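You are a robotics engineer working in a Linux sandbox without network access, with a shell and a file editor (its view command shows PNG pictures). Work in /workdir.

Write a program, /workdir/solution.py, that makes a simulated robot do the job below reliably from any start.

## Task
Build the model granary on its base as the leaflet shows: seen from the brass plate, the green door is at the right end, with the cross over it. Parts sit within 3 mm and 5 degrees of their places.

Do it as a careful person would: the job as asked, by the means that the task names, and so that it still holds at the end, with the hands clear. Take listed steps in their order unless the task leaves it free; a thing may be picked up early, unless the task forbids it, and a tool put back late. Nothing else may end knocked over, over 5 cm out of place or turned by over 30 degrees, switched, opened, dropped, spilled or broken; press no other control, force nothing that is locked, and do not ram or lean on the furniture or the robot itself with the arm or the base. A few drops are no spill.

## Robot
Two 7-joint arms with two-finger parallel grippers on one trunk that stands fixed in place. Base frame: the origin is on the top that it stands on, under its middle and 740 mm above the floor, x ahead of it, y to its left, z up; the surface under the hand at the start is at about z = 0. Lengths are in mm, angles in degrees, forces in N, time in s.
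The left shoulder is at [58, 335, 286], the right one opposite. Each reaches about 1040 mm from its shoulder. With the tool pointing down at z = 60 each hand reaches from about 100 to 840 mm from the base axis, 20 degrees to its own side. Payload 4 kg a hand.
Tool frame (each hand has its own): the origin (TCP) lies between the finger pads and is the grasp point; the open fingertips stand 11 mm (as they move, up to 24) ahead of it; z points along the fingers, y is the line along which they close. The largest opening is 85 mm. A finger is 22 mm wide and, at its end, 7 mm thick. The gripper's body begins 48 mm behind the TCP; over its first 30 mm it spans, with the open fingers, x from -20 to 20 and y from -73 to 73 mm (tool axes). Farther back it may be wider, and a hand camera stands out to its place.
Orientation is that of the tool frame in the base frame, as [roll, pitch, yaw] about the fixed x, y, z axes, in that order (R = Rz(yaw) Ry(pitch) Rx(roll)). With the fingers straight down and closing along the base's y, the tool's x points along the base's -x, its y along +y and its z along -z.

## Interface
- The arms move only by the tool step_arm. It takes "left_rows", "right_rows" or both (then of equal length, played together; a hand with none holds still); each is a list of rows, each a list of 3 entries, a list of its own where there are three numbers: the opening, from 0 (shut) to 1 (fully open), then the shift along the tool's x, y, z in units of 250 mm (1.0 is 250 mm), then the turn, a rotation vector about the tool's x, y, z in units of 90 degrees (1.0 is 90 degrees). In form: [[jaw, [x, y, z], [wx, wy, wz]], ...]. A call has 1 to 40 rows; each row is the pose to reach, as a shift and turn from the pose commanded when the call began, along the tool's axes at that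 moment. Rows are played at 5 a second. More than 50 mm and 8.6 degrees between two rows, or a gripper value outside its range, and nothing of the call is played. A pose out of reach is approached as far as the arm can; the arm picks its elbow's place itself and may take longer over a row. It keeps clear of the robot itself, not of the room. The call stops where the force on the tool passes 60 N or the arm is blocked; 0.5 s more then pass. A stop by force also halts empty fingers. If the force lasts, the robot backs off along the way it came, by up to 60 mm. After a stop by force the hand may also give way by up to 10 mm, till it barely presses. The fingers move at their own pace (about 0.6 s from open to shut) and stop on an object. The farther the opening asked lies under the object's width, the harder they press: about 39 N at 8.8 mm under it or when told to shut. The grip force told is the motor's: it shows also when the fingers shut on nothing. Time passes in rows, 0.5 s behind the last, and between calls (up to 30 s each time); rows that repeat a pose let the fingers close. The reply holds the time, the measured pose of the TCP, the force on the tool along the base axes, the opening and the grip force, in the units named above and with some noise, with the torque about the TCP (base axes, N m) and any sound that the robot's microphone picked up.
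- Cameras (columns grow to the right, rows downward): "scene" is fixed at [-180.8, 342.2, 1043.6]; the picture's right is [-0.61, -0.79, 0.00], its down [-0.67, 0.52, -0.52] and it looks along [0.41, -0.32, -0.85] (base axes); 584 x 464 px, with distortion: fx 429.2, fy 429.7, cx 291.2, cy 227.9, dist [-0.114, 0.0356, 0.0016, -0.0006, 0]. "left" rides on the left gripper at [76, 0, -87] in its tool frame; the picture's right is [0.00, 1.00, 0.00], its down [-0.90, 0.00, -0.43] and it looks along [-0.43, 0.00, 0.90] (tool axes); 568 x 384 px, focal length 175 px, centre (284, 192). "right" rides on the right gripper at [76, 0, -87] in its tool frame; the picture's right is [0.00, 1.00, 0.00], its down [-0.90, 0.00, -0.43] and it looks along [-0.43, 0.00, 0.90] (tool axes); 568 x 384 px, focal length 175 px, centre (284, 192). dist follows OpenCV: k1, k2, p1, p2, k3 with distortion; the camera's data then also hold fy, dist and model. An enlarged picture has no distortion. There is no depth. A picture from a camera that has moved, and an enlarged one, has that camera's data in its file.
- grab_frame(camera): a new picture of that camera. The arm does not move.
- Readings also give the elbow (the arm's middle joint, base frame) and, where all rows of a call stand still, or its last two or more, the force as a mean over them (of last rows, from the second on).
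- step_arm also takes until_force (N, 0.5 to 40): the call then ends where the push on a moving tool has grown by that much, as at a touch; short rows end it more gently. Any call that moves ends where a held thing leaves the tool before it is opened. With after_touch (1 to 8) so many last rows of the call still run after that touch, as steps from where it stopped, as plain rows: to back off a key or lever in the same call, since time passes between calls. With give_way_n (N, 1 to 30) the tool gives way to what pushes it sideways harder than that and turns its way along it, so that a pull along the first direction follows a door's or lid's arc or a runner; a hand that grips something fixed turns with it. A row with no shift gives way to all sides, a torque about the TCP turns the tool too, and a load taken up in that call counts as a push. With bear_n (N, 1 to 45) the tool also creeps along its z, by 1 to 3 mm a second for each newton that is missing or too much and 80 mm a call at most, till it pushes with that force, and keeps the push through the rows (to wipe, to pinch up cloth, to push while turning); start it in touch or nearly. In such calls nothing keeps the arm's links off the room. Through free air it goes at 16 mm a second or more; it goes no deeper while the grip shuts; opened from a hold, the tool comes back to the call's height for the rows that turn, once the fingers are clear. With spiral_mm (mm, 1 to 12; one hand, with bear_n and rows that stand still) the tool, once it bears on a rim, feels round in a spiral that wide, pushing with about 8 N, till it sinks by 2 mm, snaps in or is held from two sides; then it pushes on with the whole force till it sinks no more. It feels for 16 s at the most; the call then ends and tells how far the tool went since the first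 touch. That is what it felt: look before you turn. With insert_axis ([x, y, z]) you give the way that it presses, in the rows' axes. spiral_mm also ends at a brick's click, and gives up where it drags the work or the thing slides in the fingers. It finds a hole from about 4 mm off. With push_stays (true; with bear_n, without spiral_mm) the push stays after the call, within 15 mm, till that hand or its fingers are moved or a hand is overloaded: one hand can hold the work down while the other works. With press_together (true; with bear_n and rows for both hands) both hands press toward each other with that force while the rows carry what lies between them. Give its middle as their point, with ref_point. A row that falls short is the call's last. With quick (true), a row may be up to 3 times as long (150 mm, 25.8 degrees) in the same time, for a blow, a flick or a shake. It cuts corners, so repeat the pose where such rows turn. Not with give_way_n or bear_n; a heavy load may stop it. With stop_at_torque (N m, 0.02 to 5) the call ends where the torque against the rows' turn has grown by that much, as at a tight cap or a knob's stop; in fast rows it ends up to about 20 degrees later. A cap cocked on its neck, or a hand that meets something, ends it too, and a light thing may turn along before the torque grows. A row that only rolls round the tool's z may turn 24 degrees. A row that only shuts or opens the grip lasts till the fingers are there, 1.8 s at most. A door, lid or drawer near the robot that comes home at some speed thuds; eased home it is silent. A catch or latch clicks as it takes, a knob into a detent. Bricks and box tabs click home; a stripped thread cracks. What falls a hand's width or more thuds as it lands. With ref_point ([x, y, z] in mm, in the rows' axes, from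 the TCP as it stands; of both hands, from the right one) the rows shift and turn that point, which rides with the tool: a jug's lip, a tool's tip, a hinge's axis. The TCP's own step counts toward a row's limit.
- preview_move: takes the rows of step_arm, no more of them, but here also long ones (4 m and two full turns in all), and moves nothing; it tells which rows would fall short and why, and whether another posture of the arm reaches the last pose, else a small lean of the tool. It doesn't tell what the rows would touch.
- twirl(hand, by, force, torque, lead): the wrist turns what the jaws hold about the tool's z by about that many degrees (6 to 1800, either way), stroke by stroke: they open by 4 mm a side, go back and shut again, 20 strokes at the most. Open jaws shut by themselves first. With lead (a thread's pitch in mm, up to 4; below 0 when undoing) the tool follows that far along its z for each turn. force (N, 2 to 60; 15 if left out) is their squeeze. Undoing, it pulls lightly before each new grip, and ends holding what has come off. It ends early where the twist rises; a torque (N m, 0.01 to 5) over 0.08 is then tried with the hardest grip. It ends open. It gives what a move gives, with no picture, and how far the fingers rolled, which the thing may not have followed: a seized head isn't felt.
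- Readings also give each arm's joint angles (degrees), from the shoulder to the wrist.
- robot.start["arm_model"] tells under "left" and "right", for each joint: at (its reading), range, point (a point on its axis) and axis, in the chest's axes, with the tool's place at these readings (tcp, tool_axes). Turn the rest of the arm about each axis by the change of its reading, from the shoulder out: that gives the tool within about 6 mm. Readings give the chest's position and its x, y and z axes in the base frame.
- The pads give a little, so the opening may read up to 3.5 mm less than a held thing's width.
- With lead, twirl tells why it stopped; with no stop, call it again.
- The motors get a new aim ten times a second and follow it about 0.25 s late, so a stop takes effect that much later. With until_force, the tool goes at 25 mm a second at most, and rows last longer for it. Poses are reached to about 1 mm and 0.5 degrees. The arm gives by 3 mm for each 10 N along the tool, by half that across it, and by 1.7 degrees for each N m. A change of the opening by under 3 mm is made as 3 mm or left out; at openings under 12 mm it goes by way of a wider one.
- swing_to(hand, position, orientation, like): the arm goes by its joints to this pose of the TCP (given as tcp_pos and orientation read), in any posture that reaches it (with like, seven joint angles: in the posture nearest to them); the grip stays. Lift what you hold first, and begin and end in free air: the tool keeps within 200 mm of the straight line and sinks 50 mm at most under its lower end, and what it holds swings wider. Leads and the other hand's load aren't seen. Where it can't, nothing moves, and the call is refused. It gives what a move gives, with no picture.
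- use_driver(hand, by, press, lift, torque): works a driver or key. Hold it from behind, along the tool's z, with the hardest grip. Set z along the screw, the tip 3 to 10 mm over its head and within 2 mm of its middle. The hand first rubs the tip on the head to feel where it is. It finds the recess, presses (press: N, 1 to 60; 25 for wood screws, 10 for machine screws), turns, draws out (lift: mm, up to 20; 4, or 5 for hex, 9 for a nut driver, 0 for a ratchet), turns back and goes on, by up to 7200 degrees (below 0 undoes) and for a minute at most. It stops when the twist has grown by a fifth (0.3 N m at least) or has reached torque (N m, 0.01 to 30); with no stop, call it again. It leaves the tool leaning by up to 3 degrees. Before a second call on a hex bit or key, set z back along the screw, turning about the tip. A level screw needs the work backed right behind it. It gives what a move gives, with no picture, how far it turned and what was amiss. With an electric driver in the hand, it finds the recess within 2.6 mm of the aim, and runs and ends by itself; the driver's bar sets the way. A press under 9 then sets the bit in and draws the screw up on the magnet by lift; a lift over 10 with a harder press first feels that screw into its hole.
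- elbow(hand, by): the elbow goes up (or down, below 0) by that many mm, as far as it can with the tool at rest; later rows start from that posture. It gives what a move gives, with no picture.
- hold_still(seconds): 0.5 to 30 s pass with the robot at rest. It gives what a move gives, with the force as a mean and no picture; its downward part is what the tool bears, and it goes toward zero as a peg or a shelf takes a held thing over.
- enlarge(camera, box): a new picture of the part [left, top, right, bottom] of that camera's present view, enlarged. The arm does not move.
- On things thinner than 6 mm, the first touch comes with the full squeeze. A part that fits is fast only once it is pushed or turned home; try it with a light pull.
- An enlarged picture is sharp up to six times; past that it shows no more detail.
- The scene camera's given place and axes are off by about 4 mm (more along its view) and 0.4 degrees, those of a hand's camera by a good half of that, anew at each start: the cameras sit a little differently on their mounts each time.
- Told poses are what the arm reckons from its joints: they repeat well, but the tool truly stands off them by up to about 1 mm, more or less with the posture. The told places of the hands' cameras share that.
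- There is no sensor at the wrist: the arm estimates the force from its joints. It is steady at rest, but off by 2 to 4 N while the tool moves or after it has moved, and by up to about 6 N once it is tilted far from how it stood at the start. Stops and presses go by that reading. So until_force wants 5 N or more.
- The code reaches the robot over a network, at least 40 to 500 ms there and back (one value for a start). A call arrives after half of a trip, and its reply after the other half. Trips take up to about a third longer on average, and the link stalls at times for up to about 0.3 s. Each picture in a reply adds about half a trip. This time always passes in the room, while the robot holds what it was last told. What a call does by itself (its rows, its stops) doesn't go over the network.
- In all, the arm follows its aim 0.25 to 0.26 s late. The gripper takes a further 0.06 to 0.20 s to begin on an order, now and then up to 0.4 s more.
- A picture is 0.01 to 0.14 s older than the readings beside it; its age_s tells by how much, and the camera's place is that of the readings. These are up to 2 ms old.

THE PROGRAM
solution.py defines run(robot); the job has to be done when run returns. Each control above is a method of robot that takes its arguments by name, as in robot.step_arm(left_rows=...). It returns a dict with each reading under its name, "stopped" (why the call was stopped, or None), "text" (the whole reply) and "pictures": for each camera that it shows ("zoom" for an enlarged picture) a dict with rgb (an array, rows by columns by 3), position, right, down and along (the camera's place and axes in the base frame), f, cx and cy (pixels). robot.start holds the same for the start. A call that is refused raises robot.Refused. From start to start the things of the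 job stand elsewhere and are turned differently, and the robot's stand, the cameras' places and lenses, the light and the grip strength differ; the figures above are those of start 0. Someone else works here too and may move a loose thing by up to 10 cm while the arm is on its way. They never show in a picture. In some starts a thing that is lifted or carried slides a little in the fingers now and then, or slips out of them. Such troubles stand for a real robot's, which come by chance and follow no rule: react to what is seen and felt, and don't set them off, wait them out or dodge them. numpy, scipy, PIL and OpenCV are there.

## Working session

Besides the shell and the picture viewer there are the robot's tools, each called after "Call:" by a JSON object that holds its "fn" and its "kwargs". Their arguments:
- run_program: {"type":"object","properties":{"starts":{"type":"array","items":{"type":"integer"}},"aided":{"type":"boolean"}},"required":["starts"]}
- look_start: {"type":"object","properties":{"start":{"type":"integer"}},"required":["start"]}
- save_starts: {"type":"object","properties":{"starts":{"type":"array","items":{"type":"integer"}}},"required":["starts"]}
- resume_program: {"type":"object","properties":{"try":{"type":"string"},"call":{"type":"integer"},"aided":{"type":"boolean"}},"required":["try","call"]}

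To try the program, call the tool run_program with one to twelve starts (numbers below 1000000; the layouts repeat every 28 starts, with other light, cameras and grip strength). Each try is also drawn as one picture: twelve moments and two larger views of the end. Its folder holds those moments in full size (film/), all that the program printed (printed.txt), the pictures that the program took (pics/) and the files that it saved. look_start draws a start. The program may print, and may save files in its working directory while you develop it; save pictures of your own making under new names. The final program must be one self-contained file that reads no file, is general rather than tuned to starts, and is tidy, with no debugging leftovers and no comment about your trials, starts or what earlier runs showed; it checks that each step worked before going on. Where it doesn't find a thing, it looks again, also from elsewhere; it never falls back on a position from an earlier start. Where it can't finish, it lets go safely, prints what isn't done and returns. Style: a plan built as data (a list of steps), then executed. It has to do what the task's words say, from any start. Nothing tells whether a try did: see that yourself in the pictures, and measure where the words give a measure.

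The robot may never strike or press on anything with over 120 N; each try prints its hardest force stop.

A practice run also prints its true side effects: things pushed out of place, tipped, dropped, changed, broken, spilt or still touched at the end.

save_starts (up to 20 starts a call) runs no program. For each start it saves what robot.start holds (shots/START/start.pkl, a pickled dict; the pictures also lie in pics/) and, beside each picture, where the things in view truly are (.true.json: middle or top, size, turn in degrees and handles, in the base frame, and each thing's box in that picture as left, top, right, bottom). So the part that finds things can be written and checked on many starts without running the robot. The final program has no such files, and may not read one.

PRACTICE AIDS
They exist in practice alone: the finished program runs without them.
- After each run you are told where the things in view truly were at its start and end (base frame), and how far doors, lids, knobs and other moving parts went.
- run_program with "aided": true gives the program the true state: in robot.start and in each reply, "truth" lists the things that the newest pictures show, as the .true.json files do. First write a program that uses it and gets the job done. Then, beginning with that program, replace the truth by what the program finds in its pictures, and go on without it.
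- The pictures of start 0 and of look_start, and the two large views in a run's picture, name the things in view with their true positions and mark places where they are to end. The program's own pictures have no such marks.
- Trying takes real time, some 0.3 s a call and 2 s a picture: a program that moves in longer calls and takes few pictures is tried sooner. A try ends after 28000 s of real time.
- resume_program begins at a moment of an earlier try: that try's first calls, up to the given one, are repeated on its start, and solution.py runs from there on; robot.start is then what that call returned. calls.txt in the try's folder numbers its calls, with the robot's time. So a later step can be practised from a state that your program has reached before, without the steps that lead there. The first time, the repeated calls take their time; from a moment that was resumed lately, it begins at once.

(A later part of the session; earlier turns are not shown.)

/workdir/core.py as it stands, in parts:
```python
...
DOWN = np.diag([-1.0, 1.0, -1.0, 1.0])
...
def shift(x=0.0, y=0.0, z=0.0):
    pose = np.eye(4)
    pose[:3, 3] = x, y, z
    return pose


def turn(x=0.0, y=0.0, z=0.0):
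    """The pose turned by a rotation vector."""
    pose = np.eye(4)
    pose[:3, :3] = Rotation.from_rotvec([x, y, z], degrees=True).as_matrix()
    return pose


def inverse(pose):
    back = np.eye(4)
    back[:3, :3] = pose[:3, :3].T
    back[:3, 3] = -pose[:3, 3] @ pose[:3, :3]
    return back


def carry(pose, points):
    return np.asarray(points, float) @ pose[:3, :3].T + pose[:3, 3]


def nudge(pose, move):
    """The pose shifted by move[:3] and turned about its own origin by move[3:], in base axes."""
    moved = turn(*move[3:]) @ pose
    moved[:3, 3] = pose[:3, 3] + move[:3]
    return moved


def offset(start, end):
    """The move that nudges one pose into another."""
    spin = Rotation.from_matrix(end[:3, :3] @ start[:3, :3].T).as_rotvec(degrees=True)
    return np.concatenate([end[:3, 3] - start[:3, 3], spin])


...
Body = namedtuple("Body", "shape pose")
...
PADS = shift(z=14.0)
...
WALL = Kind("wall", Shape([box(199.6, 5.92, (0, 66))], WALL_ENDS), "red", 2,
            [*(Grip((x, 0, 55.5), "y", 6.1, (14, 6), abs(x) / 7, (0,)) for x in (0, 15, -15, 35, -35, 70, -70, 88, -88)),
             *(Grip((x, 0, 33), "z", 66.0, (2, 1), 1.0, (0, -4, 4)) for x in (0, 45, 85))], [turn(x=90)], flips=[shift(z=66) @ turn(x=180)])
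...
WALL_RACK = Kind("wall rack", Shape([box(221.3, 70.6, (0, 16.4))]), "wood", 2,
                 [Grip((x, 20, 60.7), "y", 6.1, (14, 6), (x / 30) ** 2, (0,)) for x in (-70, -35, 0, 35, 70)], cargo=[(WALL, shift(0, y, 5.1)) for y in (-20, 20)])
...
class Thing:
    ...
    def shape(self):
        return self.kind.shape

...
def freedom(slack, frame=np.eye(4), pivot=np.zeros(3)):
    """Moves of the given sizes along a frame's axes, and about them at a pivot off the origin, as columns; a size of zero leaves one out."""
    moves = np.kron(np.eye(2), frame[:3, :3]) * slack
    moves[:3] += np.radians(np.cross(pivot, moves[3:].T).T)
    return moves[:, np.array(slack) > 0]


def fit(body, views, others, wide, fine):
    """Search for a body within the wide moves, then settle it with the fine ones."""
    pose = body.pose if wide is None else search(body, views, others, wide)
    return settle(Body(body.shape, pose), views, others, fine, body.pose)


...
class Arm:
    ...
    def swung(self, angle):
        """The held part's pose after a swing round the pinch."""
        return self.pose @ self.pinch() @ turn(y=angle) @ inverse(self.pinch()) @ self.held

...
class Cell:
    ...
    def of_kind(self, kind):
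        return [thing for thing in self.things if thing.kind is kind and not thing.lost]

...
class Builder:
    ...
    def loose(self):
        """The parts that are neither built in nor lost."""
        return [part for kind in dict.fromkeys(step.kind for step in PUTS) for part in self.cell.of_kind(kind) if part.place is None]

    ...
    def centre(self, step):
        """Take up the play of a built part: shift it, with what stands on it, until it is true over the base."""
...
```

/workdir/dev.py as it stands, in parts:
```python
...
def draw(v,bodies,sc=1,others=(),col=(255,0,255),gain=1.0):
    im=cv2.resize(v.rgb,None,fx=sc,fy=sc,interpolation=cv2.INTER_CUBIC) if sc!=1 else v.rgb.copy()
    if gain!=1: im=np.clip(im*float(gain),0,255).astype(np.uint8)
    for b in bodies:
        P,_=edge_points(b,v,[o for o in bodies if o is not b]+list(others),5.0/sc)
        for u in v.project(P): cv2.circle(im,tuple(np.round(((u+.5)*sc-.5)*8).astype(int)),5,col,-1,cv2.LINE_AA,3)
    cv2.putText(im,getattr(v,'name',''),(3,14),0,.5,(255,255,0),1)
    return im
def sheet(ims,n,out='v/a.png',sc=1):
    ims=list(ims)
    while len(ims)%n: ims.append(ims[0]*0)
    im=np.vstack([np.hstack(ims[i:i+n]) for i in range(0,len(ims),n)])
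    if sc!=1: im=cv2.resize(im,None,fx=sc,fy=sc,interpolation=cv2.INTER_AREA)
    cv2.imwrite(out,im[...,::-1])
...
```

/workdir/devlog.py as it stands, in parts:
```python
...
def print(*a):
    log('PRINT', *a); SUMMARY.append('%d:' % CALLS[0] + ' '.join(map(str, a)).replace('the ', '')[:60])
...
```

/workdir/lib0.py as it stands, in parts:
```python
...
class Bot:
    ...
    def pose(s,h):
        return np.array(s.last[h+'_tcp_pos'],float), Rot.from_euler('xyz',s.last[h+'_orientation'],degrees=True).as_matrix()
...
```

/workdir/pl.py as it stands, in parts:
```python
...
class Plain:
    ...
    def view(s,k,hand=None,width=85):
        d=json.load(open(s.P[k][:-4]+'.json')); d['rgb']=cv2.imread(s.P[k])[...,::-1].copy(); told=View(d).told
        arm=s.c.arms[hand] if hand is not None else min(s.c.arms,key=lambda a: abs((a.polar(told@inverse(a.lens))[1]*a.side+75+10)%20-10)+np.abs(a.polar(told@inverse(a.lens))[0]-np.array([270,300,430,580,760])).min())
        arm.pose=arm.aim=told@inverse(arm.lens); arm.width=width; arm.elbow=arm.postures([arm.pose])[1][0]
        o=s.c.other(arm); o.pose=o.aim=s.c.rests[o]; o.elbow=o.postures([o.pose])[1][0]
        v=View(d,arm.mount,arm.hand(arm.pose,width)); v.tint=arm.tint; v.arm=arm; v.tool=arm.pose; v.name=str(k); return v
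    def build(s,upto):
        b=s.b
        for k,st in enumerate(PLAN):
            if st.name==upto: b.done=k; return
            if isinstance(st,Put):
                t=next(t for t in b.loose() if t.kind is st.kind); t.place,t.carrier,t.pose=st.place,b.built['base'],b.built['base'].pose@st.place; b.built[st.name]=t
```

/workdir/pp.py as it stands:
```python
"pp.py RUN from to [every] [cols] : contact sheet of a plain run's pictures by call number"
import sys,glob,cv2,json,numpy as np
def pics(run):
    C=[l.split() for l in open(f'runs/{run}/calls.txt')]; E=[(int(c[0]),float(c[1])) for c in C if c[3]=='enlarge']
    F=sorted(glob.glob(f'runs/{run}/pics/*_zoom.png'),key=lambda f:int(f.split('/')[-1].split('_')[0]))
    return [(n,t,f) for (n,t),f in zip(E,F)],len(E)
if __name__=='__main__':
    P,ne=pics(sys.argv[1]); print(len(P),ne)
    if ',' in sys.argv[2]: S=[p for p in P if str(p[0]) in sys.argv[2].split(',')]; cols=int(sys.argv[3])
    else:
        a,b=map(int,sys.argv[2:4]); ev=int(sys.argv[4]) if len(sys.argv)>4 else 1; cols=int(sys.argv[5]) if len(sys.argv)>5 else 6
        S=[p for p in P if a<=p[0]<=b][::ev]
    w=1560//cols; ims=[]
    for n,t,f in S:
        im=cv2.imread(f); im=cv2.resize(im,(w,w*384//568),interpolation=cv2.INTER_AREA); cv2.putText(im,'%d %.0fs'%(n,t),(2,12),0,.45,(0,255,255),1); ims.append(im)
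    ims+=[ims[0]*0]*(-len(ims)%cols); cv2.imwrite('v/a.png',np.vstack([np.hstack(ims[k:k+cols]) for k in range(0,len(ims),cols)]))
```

```bash
cd /workdir && sed -n '/^def paints/,$p' src/g_find.py | head -270
```

```text
def paints(view):
    """For each pixel, how much it looks like each of PAINTS, from 0 to 100."""
    if view.paints is None:
        red, blue = np.subtract(tints(view), np.reshape(view.tint, (2, 1, 1)), dtype=np.float32)
        table = np.clip((red + 0.17 + np.minimum(blue + 0.1, 0.0)) / 0.1, 0, 1)
        brick = np.clip((-0.47 - red) / 0.12, 0, 1)
        wood = np.clip(blue / 0.1, 0, 1) * (1 - table - brick)
        view.paints = np.round(100 * np.dstack([table, brick, wood, 1 - table - brick - wood])).astype(np.uint8)
    return view.paints


def unexplained(view, known, table):
    """The view's paints, with nothing said where it looks past the table or at a known body."""
    covered = ndimage.binary_dilation(view.silhouette([*known, *view.screens]), iterations=3)
    return paints(view) * (view.silhouette([table]) & ~covered)[..., None]


def evidence(images, views, grid):
    """For each of PAINTS, level and cell: how well the views agree that there is such paint, up to 40."""
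    maps = np.empty((len(PAINTS), len(LEVELS), *grid.size[::-1]), np.int8)
    for k, level in enumerate(LEVELS):
        seen = np.zeros((*grid.size[::-1], len(PAINTS)), np.uint16)
        for view, image in zip(views, images):
            seen += grid.rectify(view, image, level)
        table, red, wood, grey = np.moveaxis(seen, -1, 0) / (seen.sum(-1, dtype=np.float32) + 70.0)
        maps[:, k] = 40 * np.array([np.minimum(2.5 * table, 1.0), red - 3 * table, wood + 0.5 * (grey + red) - 3 * table, grey + 0.3 * wood - 3 * table])
    return maps


def template(kind, rest):
    """Probes in and closely round a resting thing, as rows of x, y, level, paint and weight."""
    things = [(kind, rest)] + [(part, rest @ place) for part, place in kind.cargo]
    corners = np.vstack([carry(pose, part.shape.corners) for part, pose in things])
    dice = np.random.default_rng(0)
    levels = dice.integers(0, np.searchsorted(LEVELS, corners[:, 2].max()), 8000)
    points = np.column_stack([dice.uniform(corners.min(0)[:2] - 10, corners.max(0)[:2] + 10, (8000, 2)), np.take(LEVELS, levels)])
    distances = np.array([part.shape.distance(carry(inverse(pose), points)) for part, pose in things])
    paint = np.take([PAINTS.index(part.paint) for part, _ in things], distances.argmin(0))
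    outside = np.min([part.shape.distance(carry(inverse(pose), points - drop * UP))
                      for part, pose in things for drop in (-20, -10, 0, 10, 20)], axis=0)
    inside, halo = np.flatnonzero(distances.min(0) < -0.7)[:130], np.flatnonzero((outside > 3.5) & (outside < 10))[:110]
    return np.vstack([np.column_stack([points[inside, :2], levels[inside], paint[inside], np.full(len(inside), 0.6 / len(inside))]),
                      np.column_stack([points[halo, :2], levels[halo], 0 * halo, np.full(len(halo), 0.4 / len(halo))])])


def likely_poses(kind, rest, maps, grid, count):
    """The places where the evidence suits a thing that rests in this way, the best first."""
    probes = template(kind, rest)
    middle = probes[probes[:, 3] > 0, :2].mean(0)
    probes[:, :2] -= middle
    extent = np.abs(probes[:, :2]).max()
    pad = int(1.5 * extent / grid.cell) + 6
    padded = np.pad(maps, ((0, 0), (0, 0), (pad, pad), (pad, pad)))
    layers = np.ravel_multi_index((probes[:, 3].astype(int), probes[:, 2].astype(int), pad, pad), padded.shape)

    def scores(cells, yaw):
        steps = np.round(carry(turn(z=yaw), probes[:, :3])[:, :2] / grid.cell).astype(int)
        starts = cells @ [1, padded.shape[3]]
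        return sum(padded.ravel()[starts + step] * weight for step, weight in zip(layers + steps @ [1, padded.shape[3]], probes[:, 4] / 40))

    stride = 1 if extent < 60 else 3
    used = np.unique(probes[probes[:, 3] > 0, 2]).astype(int)
    cells = np.argwhere(maps[1:, used, ::stride, ::stride].max((0, 1)) > 12)[:, ::-1] * stride
    span = 360.0 / kind.turns if rest[2, 2] > 0.99 else 360.0
    yaws = np.arange(0.0, span, 15.0 if extent < 60 else 5.0)
    table = np.array([scores(cells, yaw) for yaw in yaws])
    found = []
    while len(found) < count and table.size and table.max() > 0.3:
        k, cell = np.unravel_index(table.argmax(), table.shape)
        found.append(shift(*(grid.low + cells[cell] * grid.cell)) @ turn(z=yaws[k]) @ shift(*-middle) @ rest)
        table[:, np.linalg.norm(cells - cells[cell], axis=1) * grid.cell < max(18.0, extent / 2)] = 0.0
    return found


def likeness(body, views, images):
    """How well a body's silhouette covers one unexplained patch in the views: 1 for a perfect match."""
    hit = missed = 0.0
    for view, image in zip(views, images):
        pixels = view.project(carry(body.pose, body.shape.corners))
        if view.shows(pixels).any():
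            low, high = np.maximum(pixels.min(0) - 8, 0).astype(int), (pixels.max(0) + 9).astype(int)
            window = np.s_[low[1]:high[1], low[0]:high[0]]
            inside, table, thing = view.silhouette([body])[window], image[window][..., 0] / 100, image[window][..., 1:].sum(-1) / 100
            core = ndimage.binary_erosion(inside)
            ring = ndimage.binary_dilation(inside, iterations=6) & ~ndimage.binary_dilation(inside, iterations=2)
            hit += thing[inside].sum()
            missed += 3 * table[core].sum() + 1.5 * thing[ring].sum()
    return hit / (hit + missed + 100.0)


def bareness(body, views, greens):
    """What share of a body's outline the views fill with bare table, apart from some bodies that have its colour."""
    insides = [ndimage.binary_erosion(view.silhouette([body])) & ~view.silhouette(view.screens + greens) for view in views]
    return sum(paints(view)[inside, 0].sum() for view, inside in zip(views, insides)) / (100.0 * sum(map(np.sum, insides)) + 1e4)


def overlap(body, others):
    """Whether a body reaches well into one of the others."""
    points = carry(body.pose, body.shape.skin(5.0))
    return cdist(spheres([body])[0], spheres(others)[0]).min() < 6.0 or any(
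        min(clearance(points, [other], 0.0), clearance(carry(other.pose, other.shape.skin(5.0)), [body], 0.0))
        < -2.0 - 0.04 * body.shape.radius for other in others)


def recognise(wanted, views, known, table, least):
    """Those of the wanted kinds of thing that the views show beside the known bodies, at least so plainly."""
    grid = Grid(table.shape.corners.min(0)[:2], table.shape.corners.max(0)[:2], 2.5)
    images = [unexplained(view, known, table) for view in views]
    maps = evidence(images, views, grid)
    guesses = []
    for kind in dict.fromkeys(wanted):
        for rest in (rest for rest in kind.attitudes if rest[2, 2] > -0.99):
            upright = rest[2, 2] > 0.99
            wide = ((4, 4, 0, 0, 0, 20) if kind.small else (12, 12, 0, 0, 0, 5)) if upright else (6, 6, 3, 15, 15, 15)
            fine = (4, 4, 0, 0, 0, 10 if kind.small else 3) if upright else (3, 3, 3, 10, 10, 10)
            for pose in likely_poses(kind, rest, maps, grid, 2 + upright * (wanted.count(kind) + kind.small)):
                near = [view for view in views if view.shows(view.project(carry(pose, kind.shape.corners))).any()]
                cargo = [Body(part.shape, pose @ place) for part, place in kind.cargo]
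                found = fit(Body(kind.shape, pose), near, known + cargo, freedom(wide), freedom(fine))
                quality = found.support * likeness(Body(kind.shape, found.pose), views, images) - 0.05 * (not upright)
                if quality > least:
                    guesses.append((quality, kind, found.pose))
    wanted, accepted = list(wanted), []
    for _, kind, pose in sorted(guesses, key=lambda guess: -guess[0]):
        if kind in wanted and not overlap(Body(kind.shape, pose), known + [thing.body for thing in accepted]):
            wanted.remove(kind)
            accepted.append(Thing(kind, pose))
    return accepted


def panel_contrast(panel, pose, views, bodies):
    """How much a panel's tint stands out from the face round it, and how many pixels of it tell so."""
    normal = pose[:3, :3] @ panel.normal
    inner, outer = (carry(pose, points) for points in (panel.inner, panel.outer))
    contrast = area = 0.0
    for view in views:
        sight = view.eye - inner.mean(0)
        seen = [points[view.shows(view.project(points), 2) & ~hidden(view.eye, points, bodies + view.screens)] for points in (inner, outer)]
        if unit(sight) @ normal > 0.2 and min(map(len, seen)) > 4:
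            logs = [np.log(view.colours(view.project(points)) + 6.0) for points in seen]
            pixels = panel.area * len(seen[0]) / len(inner) * (unit(sight) @ normal) * view.focus ** 2 / (sight @ sight)
            contrast += pixels * (np.median(logs[0], axis=0) - np.median(logs[1], axis=0)) @ panel.hue
            area += pixels
    return contrast / (area + 1e-9), area


# ---------------------------------------------------------------- finding a part that may lie anyhow, also on other things

def relief(view, things):
    """For each pixel, the height of the thing that it shows, and which thing that is, counted from 1."""
    codes = np.zeros(view.size[::-1], np.uint16)
    for k, thing in enumerate(things, 1):
        points = carry(thing.pose, thing.shape.skin(2.0))
        pixels = view.project(points).round().astype(int)
        shown = view.shows(pixels)
        np.maximum.at(codes, (pixels[shown, 1], pixels[shown, 0]), 64 * points[shown, 2].clip(0, 900).astype(np.uint16) + k)
    return np.divmod(ndimage.grey_closing(ndimage.grey_dilation(codes, 3), 5), 64)


def clues(view, kind, things, fixtures, table):
    """For each pixel: how its paint speaks for a part, how near an unexplained edge is, and whether it counts; then its relief."""
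    heights, owners = relief(view, things)
    _, red, wood, grey = np.moveaxis(paints(view) / np.float32(100), -1, 0)
    suits, odd = red if kind.paint == "red" else wood + grey, np.ones_like(red)
    light, blue = np.log(cv2.GaussianBlur(view.rgb.mean(2, dtype=np.float32), (0, 0), 1.0) + 20.0), tints(view)[1]
    edges = cv2.Canny(np.uint8(90 * (light - 2.9)), 18, 36) * (ndimage.grey_dilation(suits, 5) > 0.5)
    bodies = [thing.body for thing in things]
    for k in np.unique(owners[owners > 0]):
        own = owners == k
        if (things[k - 1].kind.paint == "red") == (kind.paint == "red"):
            odd[own] = np.maximum((light[own] - np.percentile(light[own], 70)) / 0.12, (np.percentile(blue[own], 30) - blue[own]) / 0.05) - 1
        points, stretch = edge_points(bodies[k - 1], view, bodies, 8.0)
        cv2.polylines(edges, view.project(np.stack([points - stretch / 2, points + stretch / 2], 1)).round().astype(np.int32), False, 0, 5)
    telling = view.silhouette([table]) & ~ndimage.binary_dilation(view.silhouette(fixtures + view.screens), iterations=3)
    counts = ~ndimage.binary_dilation(view.silhouette(view.screens[:2]), iterations=3)
    nearness = np.exp(-(ndimage.distance_transform_edt(edges == 0) / 2.5) ** 2)
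    return np.float16(np.dstack([telling * (suits * odd.clip(0, 1) - 3 * (1 - suits)), counts * nearness, counts])), heights


def likely_anyhow(kind, volume, low, cell):
    """The poses that suit a volume of clues best, bred from random ones."""
    dice, shape = np.random.default_rng(0), kind.shape
    inside = dice.uniform(shape.corners.min(0), shape.corners.max(0), (2000, 3))
    if kind is DOOR_GABLE:
        inside = inside[cdist(inside[:, 1:], GREEN_DOOR.inner[:, 1:]).min(1) > 13.0]
    sharp = shape.edges[np.einsum("ej,ej->e", shape.edges[:, 2], shape.edges[:, 3]) < 0.8]
    lengths = np.linalg.norm(sharp[:, 1] - sharp[:, 0], axis=1)
    sharp, along = dice.choice(sharp, 60, p=lengths / lengths.sum()), dice.random((60, 1))
    probes = np.vstack([inside[shape.distance(inside) < -0.5][:30], sharp[:, 0] * along + sharp[:, 1] * (1 - along)]) - shape.centre

    def scores(spins, middles):
        points = (spins.as_matrix().astype(np.float32) @ np.float32(probes.T / cell) + np.float32((middles - low) / cell + 0.5)[..., None])
        cells = np.ravel_multi_index(np.moveaxis(points.astype(np.int16), 1, 0)[::-1], volume.shape[:3], mode="clip")
        return volume.reshape(-1, 2)[cells[:, :30], 0].mean(1) + 2.0 * volume.reshape(-1, 2)[cells[:, 30:], 1].mean(1)

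    count, chances = 20000, np.float64(volume.sum(-1).clip(1e-3, None).ravel()) ** 4
    spins = Rotation.from_rotvec(dice.normal(size=(count, 3)) * dice.choice([0.0, 0.3, 2.0], (count, 1)))
    spins = Rotation.from_rotvec(dice.uniform(0, 2 * np.pi, (count, 1)) * UP) * spins * Rotation.from_matrix(dice.choice(kind.attitudes, count)[:, :3, :3])
    middles = np.transpose(np.unravel_index(dice.choice(len(chances), count, p=chances / chances.sum()), volume.shape[:3]))[:, ::-1] * cell + low
    middles -= spins.apply(dice.choice(probes, count))
    best = scores(spins, middles)
    for count, rounds, stride in ((5000, 8, 0.15), (1500, 25, 0.1), (500, 50, 0.04)):
        keep = np.argsort(-best)[:count]
        spins, middles, best = spins[keep], middles[keep], best[keep]
        for _ in range(rounds):
            steps = dice.normal(0, stride, (2, count, 3)) * dice.random((count, 1))
            trial = Rotation.from_rotvec(2.0 * steps[0]) * spins, middles + shape.radius * steps[1]
            score = scores(*trial)
            better = (score > best)[:, None]
            spins, middles = Rotation.from_quat(np.where(better, trial[0].as_quat(), spins.as_quat())), np.where(better, trial[1], middles)
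            best = np.maximum(best, score)
    traits = np.hstack([middles / shape.radius, 0.6 * spins.apply(UP)])
    while best.max() > 0.2:
        k = best.argmax()
        yield shift(*middles[k]) @ turn(*spins[k].as_rotvec(degrees=True)) @ shift(*-shape.centre)
        best[np.linalg.norm(traits - traits[k], axis=1) < 0.2] = 0.0


def credible(body, views, known):
    """Whether a body is seen from two sides, and is for the most part clear of the table and the known ones."""
    skin = carry(body.pose, body.shape.skin(5.0))
    buried = np.min([shape.distance(carry(inverse(pose), skin)) for shape, pose in known], axis=0) < -2.0
    counts = [[len(edge_points(body, view, others, 7.0)[0]) for others in (known, [])] for view in views]
    eyes = [view.eye for view, (seen, whole) in zip(views, counts) if seen >= max(8, 0.4 * whole)]
    return (buried.mean() < 0.3 and lowest(body) > -5.0 and cdist(spheres([body])[0], spheres(known)[0]).min() > 6.0
            and any(np.linalg.norm(eye - eyes[0]) > 60.0 for eye in eyes))


def hunt(part, views, things, fixtures, table, radius):
    """The pose of a lost part, if the views show it plainly within a radius of where it was."""
    kind, middle = part.kind, part.pose[:3, 3]
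    grid, levels = Grid(middle[:2] - radius, middle[:2] + radius, 3.0), np.arange(-3.0, min(middle[2] + 130.0, 270.0), 3.0)
    found = [clues(view, kind, things, fixtures, table) for view in views]
    volume = np.full((len(levels), *grid.size[::-1], 2), (-1.0, 0.0), np.float16)
    for k, level in list(enumerate(levels))[1:-1]:
        seen = sum(grid.rectify(view, image * np.float32(heights <= level)[..., None], level) for view, (image, heights) in zip(views, found))
        volume[k, 1:-1, 1:-1] = (seen[..., :2] / (seen[..., 2:] + 1.5)).clip(-1, 1)[1:-1, 1:-1]
    known = fixtures + [thing.body for thing in things]
    best, least = None, 0.4
    for k, pose in enumerate([part.pose, *itertools.islice(likely_anyhow(kind, volume, np.append(grid.low, levels[0]), grid.cell), 20)]):
        for slack in ((5, 5, 6, 15, 15, 15), (2, 2, 3, 6, 6, 6)):
            pivot = pose[:3, :3] @ kind.shape.centre
            one = fit(Body(kind.shape, pose), views, known, freedom(slack, pivot=pivot), freedom((3, 3, 3, 8, 8, 8), pivot=pivot))
            pose = one.pose
        overturned = apart(kind.levelled(pose), pose)[1] > 120.0
        quality = one.support * one.count / (one.count + 20) - 0.2 * overturned
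        if quality > least and credible(Body(kind.shape, one.pose), views, known):
            best, least = one.pose, quality + 0.1 * (k == 0)
    return best
```

```bash
cd /workdir && cat dev.py | head -50; cat > t110.py <<'E'
from pl import *
p=Plain('054_start118'); c=p.c; p.build('back wall')
rack,=c.of_kind(WALL_RACK)
V=[p.view(k,1,19) for k in (934,937)]
f=fit(rack.body,V,[],freedom((5,5,2,0,0,3)),freedom((3,3,1.5,0,0,5))); print('rack',f.support,f.pose[:3,3]); R=f.pose
res=[]
for y in (-20,20):
  for x in (-30,-15,0,15,30):
    for t in (-4,0,4):
        st=R@shift(x,y,5.1+abs(t)*1.7)@turn(y=t)
        f=fit(Body(WALL.shape,st),V,[Body(rack.shape,R)],freedom((9,2,4,2,2.5,1),st),freedom((3,1,2,1,2,1),st))
        res.append((f.support,offset(np.eye(4),inverse(R)@f.pose),f.pose))
res.sort(key=lambda r:-r[0])
for r in res[:6]: print(round(r[0],3),r[1])
sheet([draw(v,[Body(WALL.shape,res[0][2])]) for v in V],2)
E
OMP_NUM_THREADS=1 python3 t110.py
```

```text
from core import *
import pickle, glob, os
from scipy.optimize import least_squares
np.set_printoptions(precision=2,suppress=True,linewidth=160)
def loadview(f,mount=np.eye(4)):
    d=pickle.load(open(f,'rb')); P=d['pose']
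    v=View(dict(rgb=d['rgb'],right=P[:3,0],down=P[:3,1],along=P[:3,2],position=P[:3,3],f=d['focus'],cx=d['centre'][0]+.5,cy=d['centre'][1]+.5),mount,[Body(s,d['tool']) for s in gripper(d['width'])])
    v.told=P; v.tool=d['tool']; v.name=f.split('/')[-1][:-4]; v.d=d; return v
def draw(v,bodies,sc=1,others=(),col=(255,0,255),gain=1.0):
    im=cv2.resize(v.rgb,None,fx=sc,fy=sc,interpolation=cv2.INTER_CUBIC) if sc!=1 else v.rgb.copy()
    if gain!=1: im=np.clip(im*float(gain),0,255).astype(np.uint8)
    for b in bodies:
        P,_=edge_points(b,v,[o for o in bodies if o is not b]+list(others),5.0/sc)
        for u in v.project(P): cv2.circle(im,tuple(np.round(((u+.5)*sc-.5)*8).astype(int)),5,col,-1,cv2.LINE_AA,3)
    cv2.putText(im,getattr(v,'name',''),(3,14),0,.5,(255,255,0),1)
    return im
def sheet(ims,n,out='v/a.png',sc=1):
    ims=list(ims)
    while len(ims)%n: ims.append(ims[0]*0)
    im=np.vstack([np.hstack(ims[i:i+n]) for i in range(0,len(ims),n)])
    if sc!=1: im=cv2.resize(im,None,fx=sc,fy=sc,interpolation=cv2.INTER_AREA)
    cv2.imwrite(out,im[...,::-1])
def vray(v,u,w): return unit(v.pose[:3,:3]@np.array([(u-v.centre[0])/v.focus,(w-v.centre[1])/v.focus,1]))
def vonz(v,u,w,z): d=vray(v,u,w); return v.eye+d*(z-v.eye[2])/d[2]
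def vtri(*obs):
    A=np.zeros((3,3)); b=np.zeros(3)
    for v,u,w in obs:
        d=vray(v,u,w); M=np.eye(3)-np.outer(d,d); A+=M; b+=M@v.eye
    return np.linalg.solve(A,b)
def ba(fn,par,pose,views,slack=(1,1,0,0,0,1),mount=None,fixed=(),reaches=(10,6,4,3),pervis=0.4,others=()):
    """fit shape parameters, pose, (mount) and a small offset per camera pose"""
    par=dict(par); keys=[k for k in par if k not in fixed]; ax=freedom(slack,pose)
    groups=sorted({tuple(v.tool[:3,3].round(0)) for v in views}); gi=[groups.index(tuple(v.tool[:3,3].round(0))) for v in views]
    base=[v.told if mount is not None else v.pose.copy() for v in views]
    x0=np.concatenate([[par[k] for k in keys],np.zeros(ax.shape[1]),np.zeros(6),np.zeros(3*len(groups))]); x=x0.copy()
    n1=len(keys); n2=n1+ax.shape[1]; cache={}
    def state(x):
        key=tuple(x[:n1])
        if key not in cache: cache[key]=fn(**{**par,**dict(zip(keys,x[:n1]))})
        M=nudge(np.eye(4),x[n2:n2+6]) if mount is not None else np.eye(4)
        for v,b,g in zip(views,base,gi):
            v.pose=shift(*x[n2+6+3*g:n2+9+3*g])@b@M; v.eye=v.pose[:3,3]
        return Body(cache[key],nudge(pose,ax@x[n1:n2])),M
    for reach in reaches:
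        body,_=state(x); meas=[]
        for v in views:
            t=trace(body,v,list(others),reach,9.0)
            if t is None: meas.append(None); continue
            o,m=nearest_edges(t); k=m>.3
            meas.append((t.pixels[k]+t.normals[k]*o[k,None],t.points[k],np.sqrt(m[k]),t.normals[k]))
rack 0.8513446897824274 [ 455.34 -284.82   -0.07]
0.845 [  2.46 -19.8    5.32  -0.16  -0.34   0.19]
0.799 [  5.48 -19.79   9.19  -0.31  -1.93   0.23]
0.792 [  8.17 -19.77   8.23  -0.28   1.24   0.08]
0.769 [ -1.62 -19.7   11.94  -0.36   3.36  -0.03]
0.768 [ 12.94 -19.7   11.37  -0.35   2.5    0.  ]
0.705 [  8.82 -19.6   13.15  -0.33  -3.62   0.35]
```

```bash
cd /workdir && cat > t111.py <<'E'
from pl import *
p=Plain('054_start118'); c=p.c; p.build('back wall')
ims=[]
for k in (949,952,958,872):
    if k not in p.P: continue
    v=p.view(k,1,6); print(k,v.focus,v.centre, 'rows',192+(np.array([0,383])-v.centre[1])*175.3/v.focus)
    r0=int(v.centre[1]+(215-192)*v.focus/175.3); c0=int(v.centre[0])
    im=np.zeros((200,120,3),np.uint8); cr=v.rgb[r0:r0+200,max(c0-60,0):c0+60]; im[:cr.shape[0],:cr.shape[1]]=cr
    im=cv2.resize(im,None,fx=3.2,fy=3.2,interpolation=cv2.INTER_CUBIC)
    for row in range(220,384,20):
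        y=int((v.centre[1]+(row-192)*v.focus/175.3-r0+.5)*3.2); cv2.line(im,(0,y),(30,y),(255,255,0),1); cv2.putText(im,str(row),(32,y+4),0,.4,(255,255,0),1)
    ims.append(im)
sheet(ims,4)
E
OMP_NUM_THREADS=1 python3 t111.py
```

```text
949 294.0 [166.5 321.5] rows [  0.3  228.67]
952 259.8 [235.6 159.1] rows [ 84.65 343.08]
958 292.9 [432.  320.3] rows [  0.3  229.53]
872 295.6 [129.3 323.2] rows [  0.33 227.46]
```

View /workdir/v/a.png

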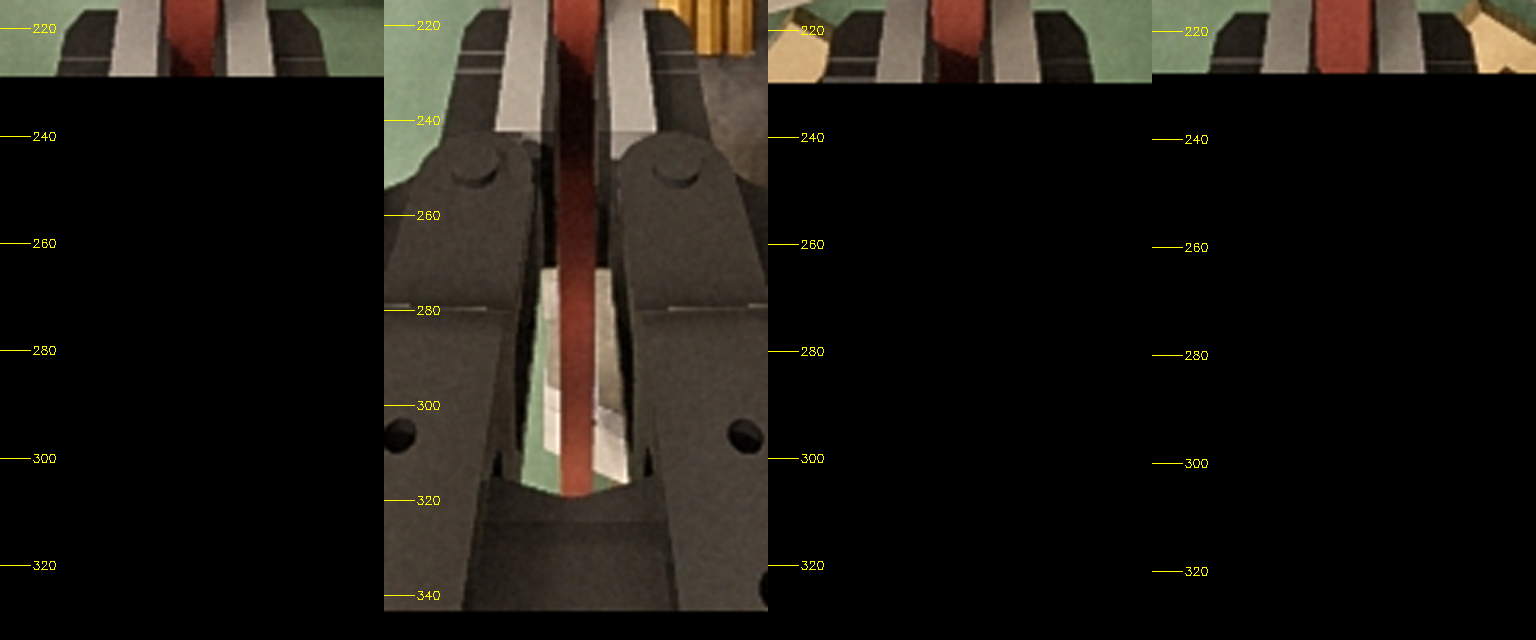

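```bash
cd /workdir && cat > t112.py <<'E'
from pl import *
p=Plain('054_start118'); c=p.c; p.build('back wall')
rack,=c.of_kind(WALL_RACK)
V=[p.view(k,1,19) for k in (934,937)]
R=fit(rack.body,V,[],freedom((5,5,2,0,0,3)),freedom((3,3,1.5,0,0,5))).pose
true=R@nudge(np.eye(4),np.array([2.46,-19.8,5.32,0,0,0.19]))
arm=c.arms[1]; wall=[t for t in p.b.loose() if t.kind is WALL][0]
g=[g for g in WALL.grasps if g.cost==0 and abs(g.tool[2,2]+1)<1e-6][0]; print('nominal held',offset(np.eye(4),DOWN@inverse(g.tool))[:3], inverse(g.tool)[:3,3])
for k0 in (864,943,953,962):
    views=[p.view(k,1,5) for k in range(k0,k0+3)]
    arm.load=wall; arm.grasp=g; arm.held=inverse(g.tool)
    for v in views: v.screens=v.screens[:2]
    if k0==943: print('wall in tool (x)',(inverse(arm.pose)@true)[:3,3])
    pose,pads=arm.pose@arm.held,arm.pose@PADS
    def fitted(start, wide, fine=(0.7, 0.5, 10, 0.2, 10, 0.5)):
        return fit(Body(WALL.shape, start), views, [], *(freedom(slack, start, (pads - start)[:3, 3]) for slack in (wide, fine)))
    def show(n,f):
        h=inverse(arm.pose)@f.pose; print(k0,n,round(f.support,3),f.count,'top mid',carry(h,[0,0,66.]),'tilt',offset(arm.held,h)[3:])
    show('slid',fitted(pose, (0.7, 0.7, 10, 0, 0, 0), (0.7, 0.5, 6, 0.2, 0.1, 0.5)))
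    show('tip',fitted(pose, (0.7, 0.7, 0, 0, 12, 0), (0.7, 0.5, 0.2, 0.2, 6, 0.5)))
    for a in (0,12,-12,24,-24): show('both%d'%a,fitted(arm.swung(a),(0.7, 0.7, 4, 0, 6, 0)))
    show('shift',fitted(pose,(14,0.7,14,0,0,0),(6,0.5,6,0.2,0.1,0.5)))
    show('all',fitted(pose,(14,0.7,14,0,6,0),(6,0.5,6,0.2,4,0.5)))
    arm.load=None
E
OMP_NUM_THREADS=1 python3 t112.py
```

```text
nominal held [  0.     0.   -65.65] [ 0.    0.   65.65]
864 slid 0.919 343 top mid [ 0.35  0.03 -0.08] tilt [ 0.   -0.   -0.07]
864 tip 0.926 343 top mid [ 0.39  0.03 -0.35] tilt [ 0.   -0.24 -0.07]
864 both0 0.921 347 top mid [ 0.43  0.03 -0.81] tilt [ 0.01 -0.57 -0.07]
864 both12 0.638 345 top mid [-2.01 -0.11  5.54] tilt [-0.03 13.79 -0.25]
864 both-12 0.535 336 top mid [ 0.76 -0.05 -2.78] tilt [-0.01 -4.88  0.06]
864 both24 0.523 384 top mid [-1.68 -0.61  5.27] tilt [-0.06 21.57 -0.14]
864 both-24 0.481 323 top mid [ 0.55 -0.06 -0.68] tilt [ 0.02 -9.44 -0.14]
864 shift 0.899 344 top mid [ 1.48 -0.13  3.86] tilt [-0.   -0.   -0.07]
864 all 0.873 346 top mid [ 1.62 -0.12  3.  ] tilt [-0.   -0.75 -0.08]
wall in tool (x) [ -7.79   0.73 102.19]
943 slid 0.558 320 top mid [-0.01 -0.09  4.98] tilt [-0. -0. -0.]
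943 tip 0.487 321 top mid [ 2.11 -0.05  0.59] tilt [ 0.   -9.7  -0.09]
943 both0 0.557 318 top mid [ 0.02 -0.08  4.74] tilt [-0.   -0.28 -0.01]
943 both12 0.516 340 top mid [ 2.38 -0.09  5.82] tilt [-0.   0.8  0. ]
943 both-12 0.622 337 top mid [ 5.28 -0.11 -2.77] tilt [ -0.02 -22.74   0.09]
943 both24 0.314 430 top mid [-4.44 -0.39  3.98] tilt [-0.13 29.01 -0.53]
943 both-24 0.628 335 top mid [ 5.41 -0.09 -2.97] tilt [ -0.01 -22.92   0.01]
943 shift 0.851 291 top mid [-7.55 -0.13  7.53] tilt [-0.   -0.01  0.09]
943 all 0.838 293 top mid [-6.1  -0.39  7.92] tilt [-0.02 -4.2   0.13]
953 slid 0.854 228 top mid [0.   0.04 5.54] tilt [ 0.   -0.    0.03]
953 tip 0.757 242 top mid [1.39 0.03 0.01] tilt [ 0.   -5.72  0.06]
953 both0 0.85 234 top mid [0.18 0.04 4.94] tilt [ 0.   -0.73  0.03]
953 both12 0.519 207 top mid [-1.88 -0.19 -3.52] tilt [-0.03  7.59 -0.21]
953 both-12 0.589 361 top mid [3.31 0.13 2.86] tilt [ -0.02 -19.42   0.18]
953 both24 0.374 206 top mid [-0.26 -0.38  4.7 ] tilt [-0.05 14.78 -0.14]
953 both-24 0.603 382 top mid [ 5.82 -0.05 -3.45] tilt [ -0.06 -23.36   0.28]
953 shift 0.854 228 top mid [-0.    0.04  5.54] tilt [ 0.   -0.    0.03]
953 all 0.846 339 top mid [-6.45  0.15  2.66] tilt [ 0.01 -4.93 -0.16]
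962 slid 0.5 321 top mid [-0.5  -0.    5.51] tilt [-0. -0. -0.]
962 tip 0.482 325 top mid [1.68 0.11 0.38] tilt [ 0.01 -8.45 -0.24]
962 both0 0.506 331 top mid [ 0.81 -0.03  1.08] tilt [-0.   -5.68  0.02]
962 both12 0.402 355 top mid [-0.41 -0.64 -1.08] tilt [-0.02  5.55  0.04]
962 both-12 0.607 349 top mid [ 5.66 -0.06 -3.94] tilt [ -0.01 -23.69   0.07]
962 both24 0.335 431 top mid [-3.32  0.59  6.83] tilt [ 0.08 30.1   0.25]
962 both-24 0.636 343 top mid [ 5.59 -0.05 -3.46] tilt [  0.   -23.26  -0.01]
962 shift 0.916 295 top mid [-7.97 -0.01  5.41] tilt [ 0. -0.  0.]
962 all 0.902 301 top mid [-7.87 -0.02  4.58] tilt [ 0.   -0.83  0.01]
```

```bash
cd /workdir && grep -l sight_edge t*.py *.py | sort -u; cat devlog.py; ls runs | awk -F_ '{print $1}' | uniq -c | tr '\n' ' '; du -sh runs; df -h . | tail -1
```

```text
core.py
solution.py
t77.py


# ---- dev only
import pickle, time, sys, os, traceback, base64, zlib
np.set_printoptions(precision=2, suppress=True, linewidth=200)
KINDS = {k.name: k for k in list(globals().values()) if isinstance(k, Kind)}
SHAPES = {id(k.shape): k.name for k in KINDS.values()}
ARMS, CALLS, NOW, SAVE, TRUTH = [], [0], [0.0], [True], []
_print, SUMMARY = print, []
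def log(*a):
    with open('log.txt', 'a') as f: _print('[%d %.0fs]' % (CALLS[0], NOW[0]), *a, file=f)
def print(*a):
    log('PRINT', *a); SUMMARY.append('%d:' % CALLS[0] + ' '.join(map(str, a)).replace('the ', '')[:60])
class Spy:
    def __init__(s, r):
        s.r, s.start, s.Refused = r, r.start, r.Refused
    def __getattr__(s, n):
        def call(**k):
            CALLS[0] += 1
            rep = getattr(s.r, n)(**k)
            NOW[0] = rep.get('time', NOW[0])
            if rep.get('stopped') or 'sound' in rep.get('text', ''):
                log('  ', n, 'STOP', (rep.get('stopped') or '')[:110], [l for l in rep['text'].split('\n') if 'sound' in l])
            if k.get('bear_n'): log('   BEAR', {a: b for a, b in rep.items() if not a.startswith(('left_', 'right_', 'chest')) and a not in ('text', 'pictures', 'truth', 'time')})
            if n == 'preview_move' and any('short' in a for a in rep): log('   preview', rep['text'][:260].replace('\n', ' | '))
            with open('replies.txt', 'a') as f: _print('#%d' % CALLS[0], n, {a: (len(b) if a.endswith('rows') else b) for a, b in k.items()}, rep.get('text'), file=f)
            s.last = rep
            for t in rep.get('truth') or ():
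                if 'centre' in t: TRUTH.append((CALLS[0], t))
            return rep
        return call
def viewdict(v):
    return dict(jpg=cv2.imencode('.png', v.rgb)[1], pose=v.told, focus=v.focus, centre=v.centre, mount=inverse(v.told) @ v.pose, tint=v.tint, **getattr(v, 'extra', {}))
_enlarge = Arm.enlarge
def enlarge(self, box_):
    before = self.pose
    v = _enlarge(self, box_)
    v.extra = dict(hand=self.name, tool=self.pose, width=self.width, arms=[(a.pose, a.elbow, a.width) for a in ARMS], n=CALLS[0],
                   load=self.load and (self.load.kind.name, self.held), before=before)
    if SAVE[0]:
        os.makedirs('views', exist_ok=True); pickle.dump(viewdict(v), open('views/%04d.pkl' % CALLS[0], 'wb'))
    return v
Arm.enlarge = enlarge
_init = Arm.__init__
def init(self, *a):
    _init(self, *a); ARMS.append(self)
Arm.__init__ = init
FITS = []
_fit = fit
def fit(body, views, others, wide, fine):
    f = _fit(body, views, others, wide, fine)
    if len(views) <= 3 and sys._getframe(1).f_code.co_name not in ('recognise', 'review', 'hunt'):
        FITS.append(dict(kind=SHAPES.get(id(body.shape)), prior=body.pose, pose=f.pose, views=[v.extra['n'] for v in views], wide=wide, fine=fine, support=f.support,
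                         others=[(SHAPES[id(b.shape)], b.pose) for b in others if id(b.shape) in SHAPES], who=sys._getframe(1).f_code.co_name, screens=[len(v.screens) for v in views]))
        log('   fit#%d' % (len(FITS) - 1), FITS[-1]['who'], FITS[-1]['kind'], 'moved', offset(body.pose, f.pose), 'su %.2f n %d' % (f.support, f.count))
        pickle.dump(FITS, open('fits.pkl', 'wb'))
    return f
def wrap_method(cls, name, before=None, after=None):
    old = getattr(cls, name)
    def new(self, *a, **k):
        if before: before(self, *a, **k)
        r = old(self, *a, **k)
        if after: after(self, r, *a, **k)
        return r
    setattr(cls, name, new)
def tilt_of(p): return np.degrees(np.arccos(np.clip(-p[2, 2], -1, 1)))
wrap_method(Hands, 'reach_for', lambda s, part, h: log(' pick', part.kind.name, part.pose[:3, 3], h.arm.name, 'cost %.1f tilt %.0f width %.1f rise %.0f' % (h.cost, tilt_of(h.tool), h.grasp.width, h.site.rise), 'exit', h.exit))
wrap_method(Hands, 'set_down', lambda s, part, h: log(' set_down', part.kind.name, h.site.pose[:3, 3], 'up', h.site.pose[:3, 2], 'cost %.1f tilt %.0f' % (h.cost, tilt_of(h.tool))))
wrap_method(Hands, 'hand_over', lambda s, part, g, t: log(' hand_over', part.kind.name, g.arm.name, g.tool[:3, 3], g.tool[:3, 2], t.tool[:3, 2]))
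wrap_method(Hands, 'slide', lambda s, rack, leg: log(' slide', rack.kind.name, offset(rack.pose, leg.put.site.pose)), lambda s, r, rack, leg: log(' slid, left', offset(rack.pose, leg.put.site.pose)))
wrap_method(Builder, 'clear_way', None, lambda s, r, part: log(' clear_way', part.kind.name, [t.kind.name for t in s.cell.things if t.unwanted]))
wrap_method(Hands, 'descend', None, lambda s, r, arm, tool, step, *a: log('   descend short %.1f' % r, 'err', offset(tool, arm.pose), 'F', arm.force))
wrap_method(Arm, 'set_jaw', None, lambda s, r, w: log('   jaw %.1f -> %.1f %.0fN' % (w, s.width, s.squeeze), 'F', s.force) if s.squeeze > 5 else None)
wrap_method(Builder, 'seat', None, lambda s, r, part, hold, step: log(' placed', step.name, 'off', offset(s.site(step).pose, part.pose), 'in base', (inverse(s.built['base'].pose) @ part.pose)[:3, 3]))
wrap_method(Arm, 'home_in', None, lambda s, r, goal, *a: log('   home_in err', offset(goal, s.pose)))
wrap_method(Arm, 'watch_load', lambda s, stopped: log('   SLIP', s.load.kind.name, 'at', (s.pose @ s.held)[:3, 3], 'width %.1f' % s.width) if s.load and (s.width < s.grasp.width - 4 or 'left the tool' in (stopped or '')) else None)
wrap_method(Cell, 'search', lambda s, t: log(' search', t.kind.name, t.pose[:3, 3]), lambda s, r, t: log(' found', t.kind.name, t.pose[:3, 3], 'up', t.pose[:3, 2], 'lost', [t.kind.name for t in s.things if t.lost]))
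for m in ('put', 'make_room'): wrap_method(Builder, m, lambda s, step: (keep(s, step.name), log('STEP', step.name)))
wrap_method(Builder, 'recover', lambda s, thing: keep(s, 'recover'))
def snapshot(b):
    T = b.cell.things
    ix = lambda t: None if t is None else T.index(t)
    return dict(calls=CALLS[0], done=b.done, things=[(t.kind.name, t.pose, t.place, ix(t.carrier)) for t in T], lost=[t.lost for t in T], more=[{k: v for k, v in t.__dict__.items() if k not in ('kind', 'shape', 'carrier')} for t in T], built={n: ix(t) for n, t in b.built.items()},
                cell={k: getattr(b.cell, k) for k in ('corners', 'bounds')}, rests=[b.cell.rests[a] for a in b.cell.arms],
                arms=[dict({k: v for k, v in a.__dict__.items() if k not in ('robot', 'column', 'load', 'grasp')}, load=ix(a.load), grasp=a.grasp and tuple(a.grasp)) for a in b.cell.arms])
def restore(robot, start, S):
    robot.start = start
    b = Builder(robot); c = b.cell
    c.things = [Thing(KINDS[n], p) for n, p, _, _ in S['things']]
    for t, (_, _, place, k) in zip(c.things, S['things']): t.place, t.carrier = place, None if k is None else c.things[k]
    [setattr(t, 'lost', l) or setattr(t, 'sunk', 12.0 * bool(t.carrier)) for t, l in zip(c.things, S['lost'])]; [t.__dict__.update(d) for t, d in zip(c.things, S.get('more', ()))]; b.built = {n: c.things[k] for n, k in S['built'].items()}
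    c.__dict__.update(S['cell']); c.rests = dict(zip(c.arms, S['rests']))
    for a, d in zip(c.arms, S['arms']):
        a.__dict__.update(d); a.load = None if d['load'] is None else c.things[d['load']]; a.grasp = d['grasp'] and Grasp(*d['grasp'])
    CALLS[0] = S['calls']; b.done = S.get('done', next((k for k, st in enumerate(PLAN) if isinstance(st, Put) and st.name not in b.built), len(PLAN)))
    return b
def keep(b, name):
    if name == 'end': pickle.dump(TRUTH, open('truth.pkl', 'wb'))
    os.makedirs('states', exist_ok=True); pickle.dump(snapshot(b), open('states/%04d_%s.pkl' % (CALLS[0], name.replace(' ', '_')), 'wb'))
wrap_method(Builder, 'centre', lambda s, step: (keep(s, step.name), log('STEP', step.name)), lambda s, r, step: log(' centred', [offset(s.built['base'].pose @ s.built[n].place, s.built[n].pose) for n in step.group[:1]]))
wrap_method(Arm, 'untwist', lambda s: log('   untwist', s.name, s.joints.round()), lambda s, r: log('        ->', s.joints.round()))
      1 002       1 004       1 005       1 006       1 007       1 008       1 009       1 010       1 011       1 012       3 013      12 014       4 015       6 016      12 017       1 018      12 019       1 020       1 021       1 022      12 023       1 024       1 025       1 026      12 027       1 028       1 029       1 030       1 031       1 032       1 033       1 034      12 035      12 036       1 037       1 038       1 039       1 040      12 041       1 042       1 043       1 044       1 045       1 046       8 047      10 048      12 049       8 050       1 051       1 052       1 053      12 054 16G	runs
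/dev/vda        252G   18G   64G  22% /
```

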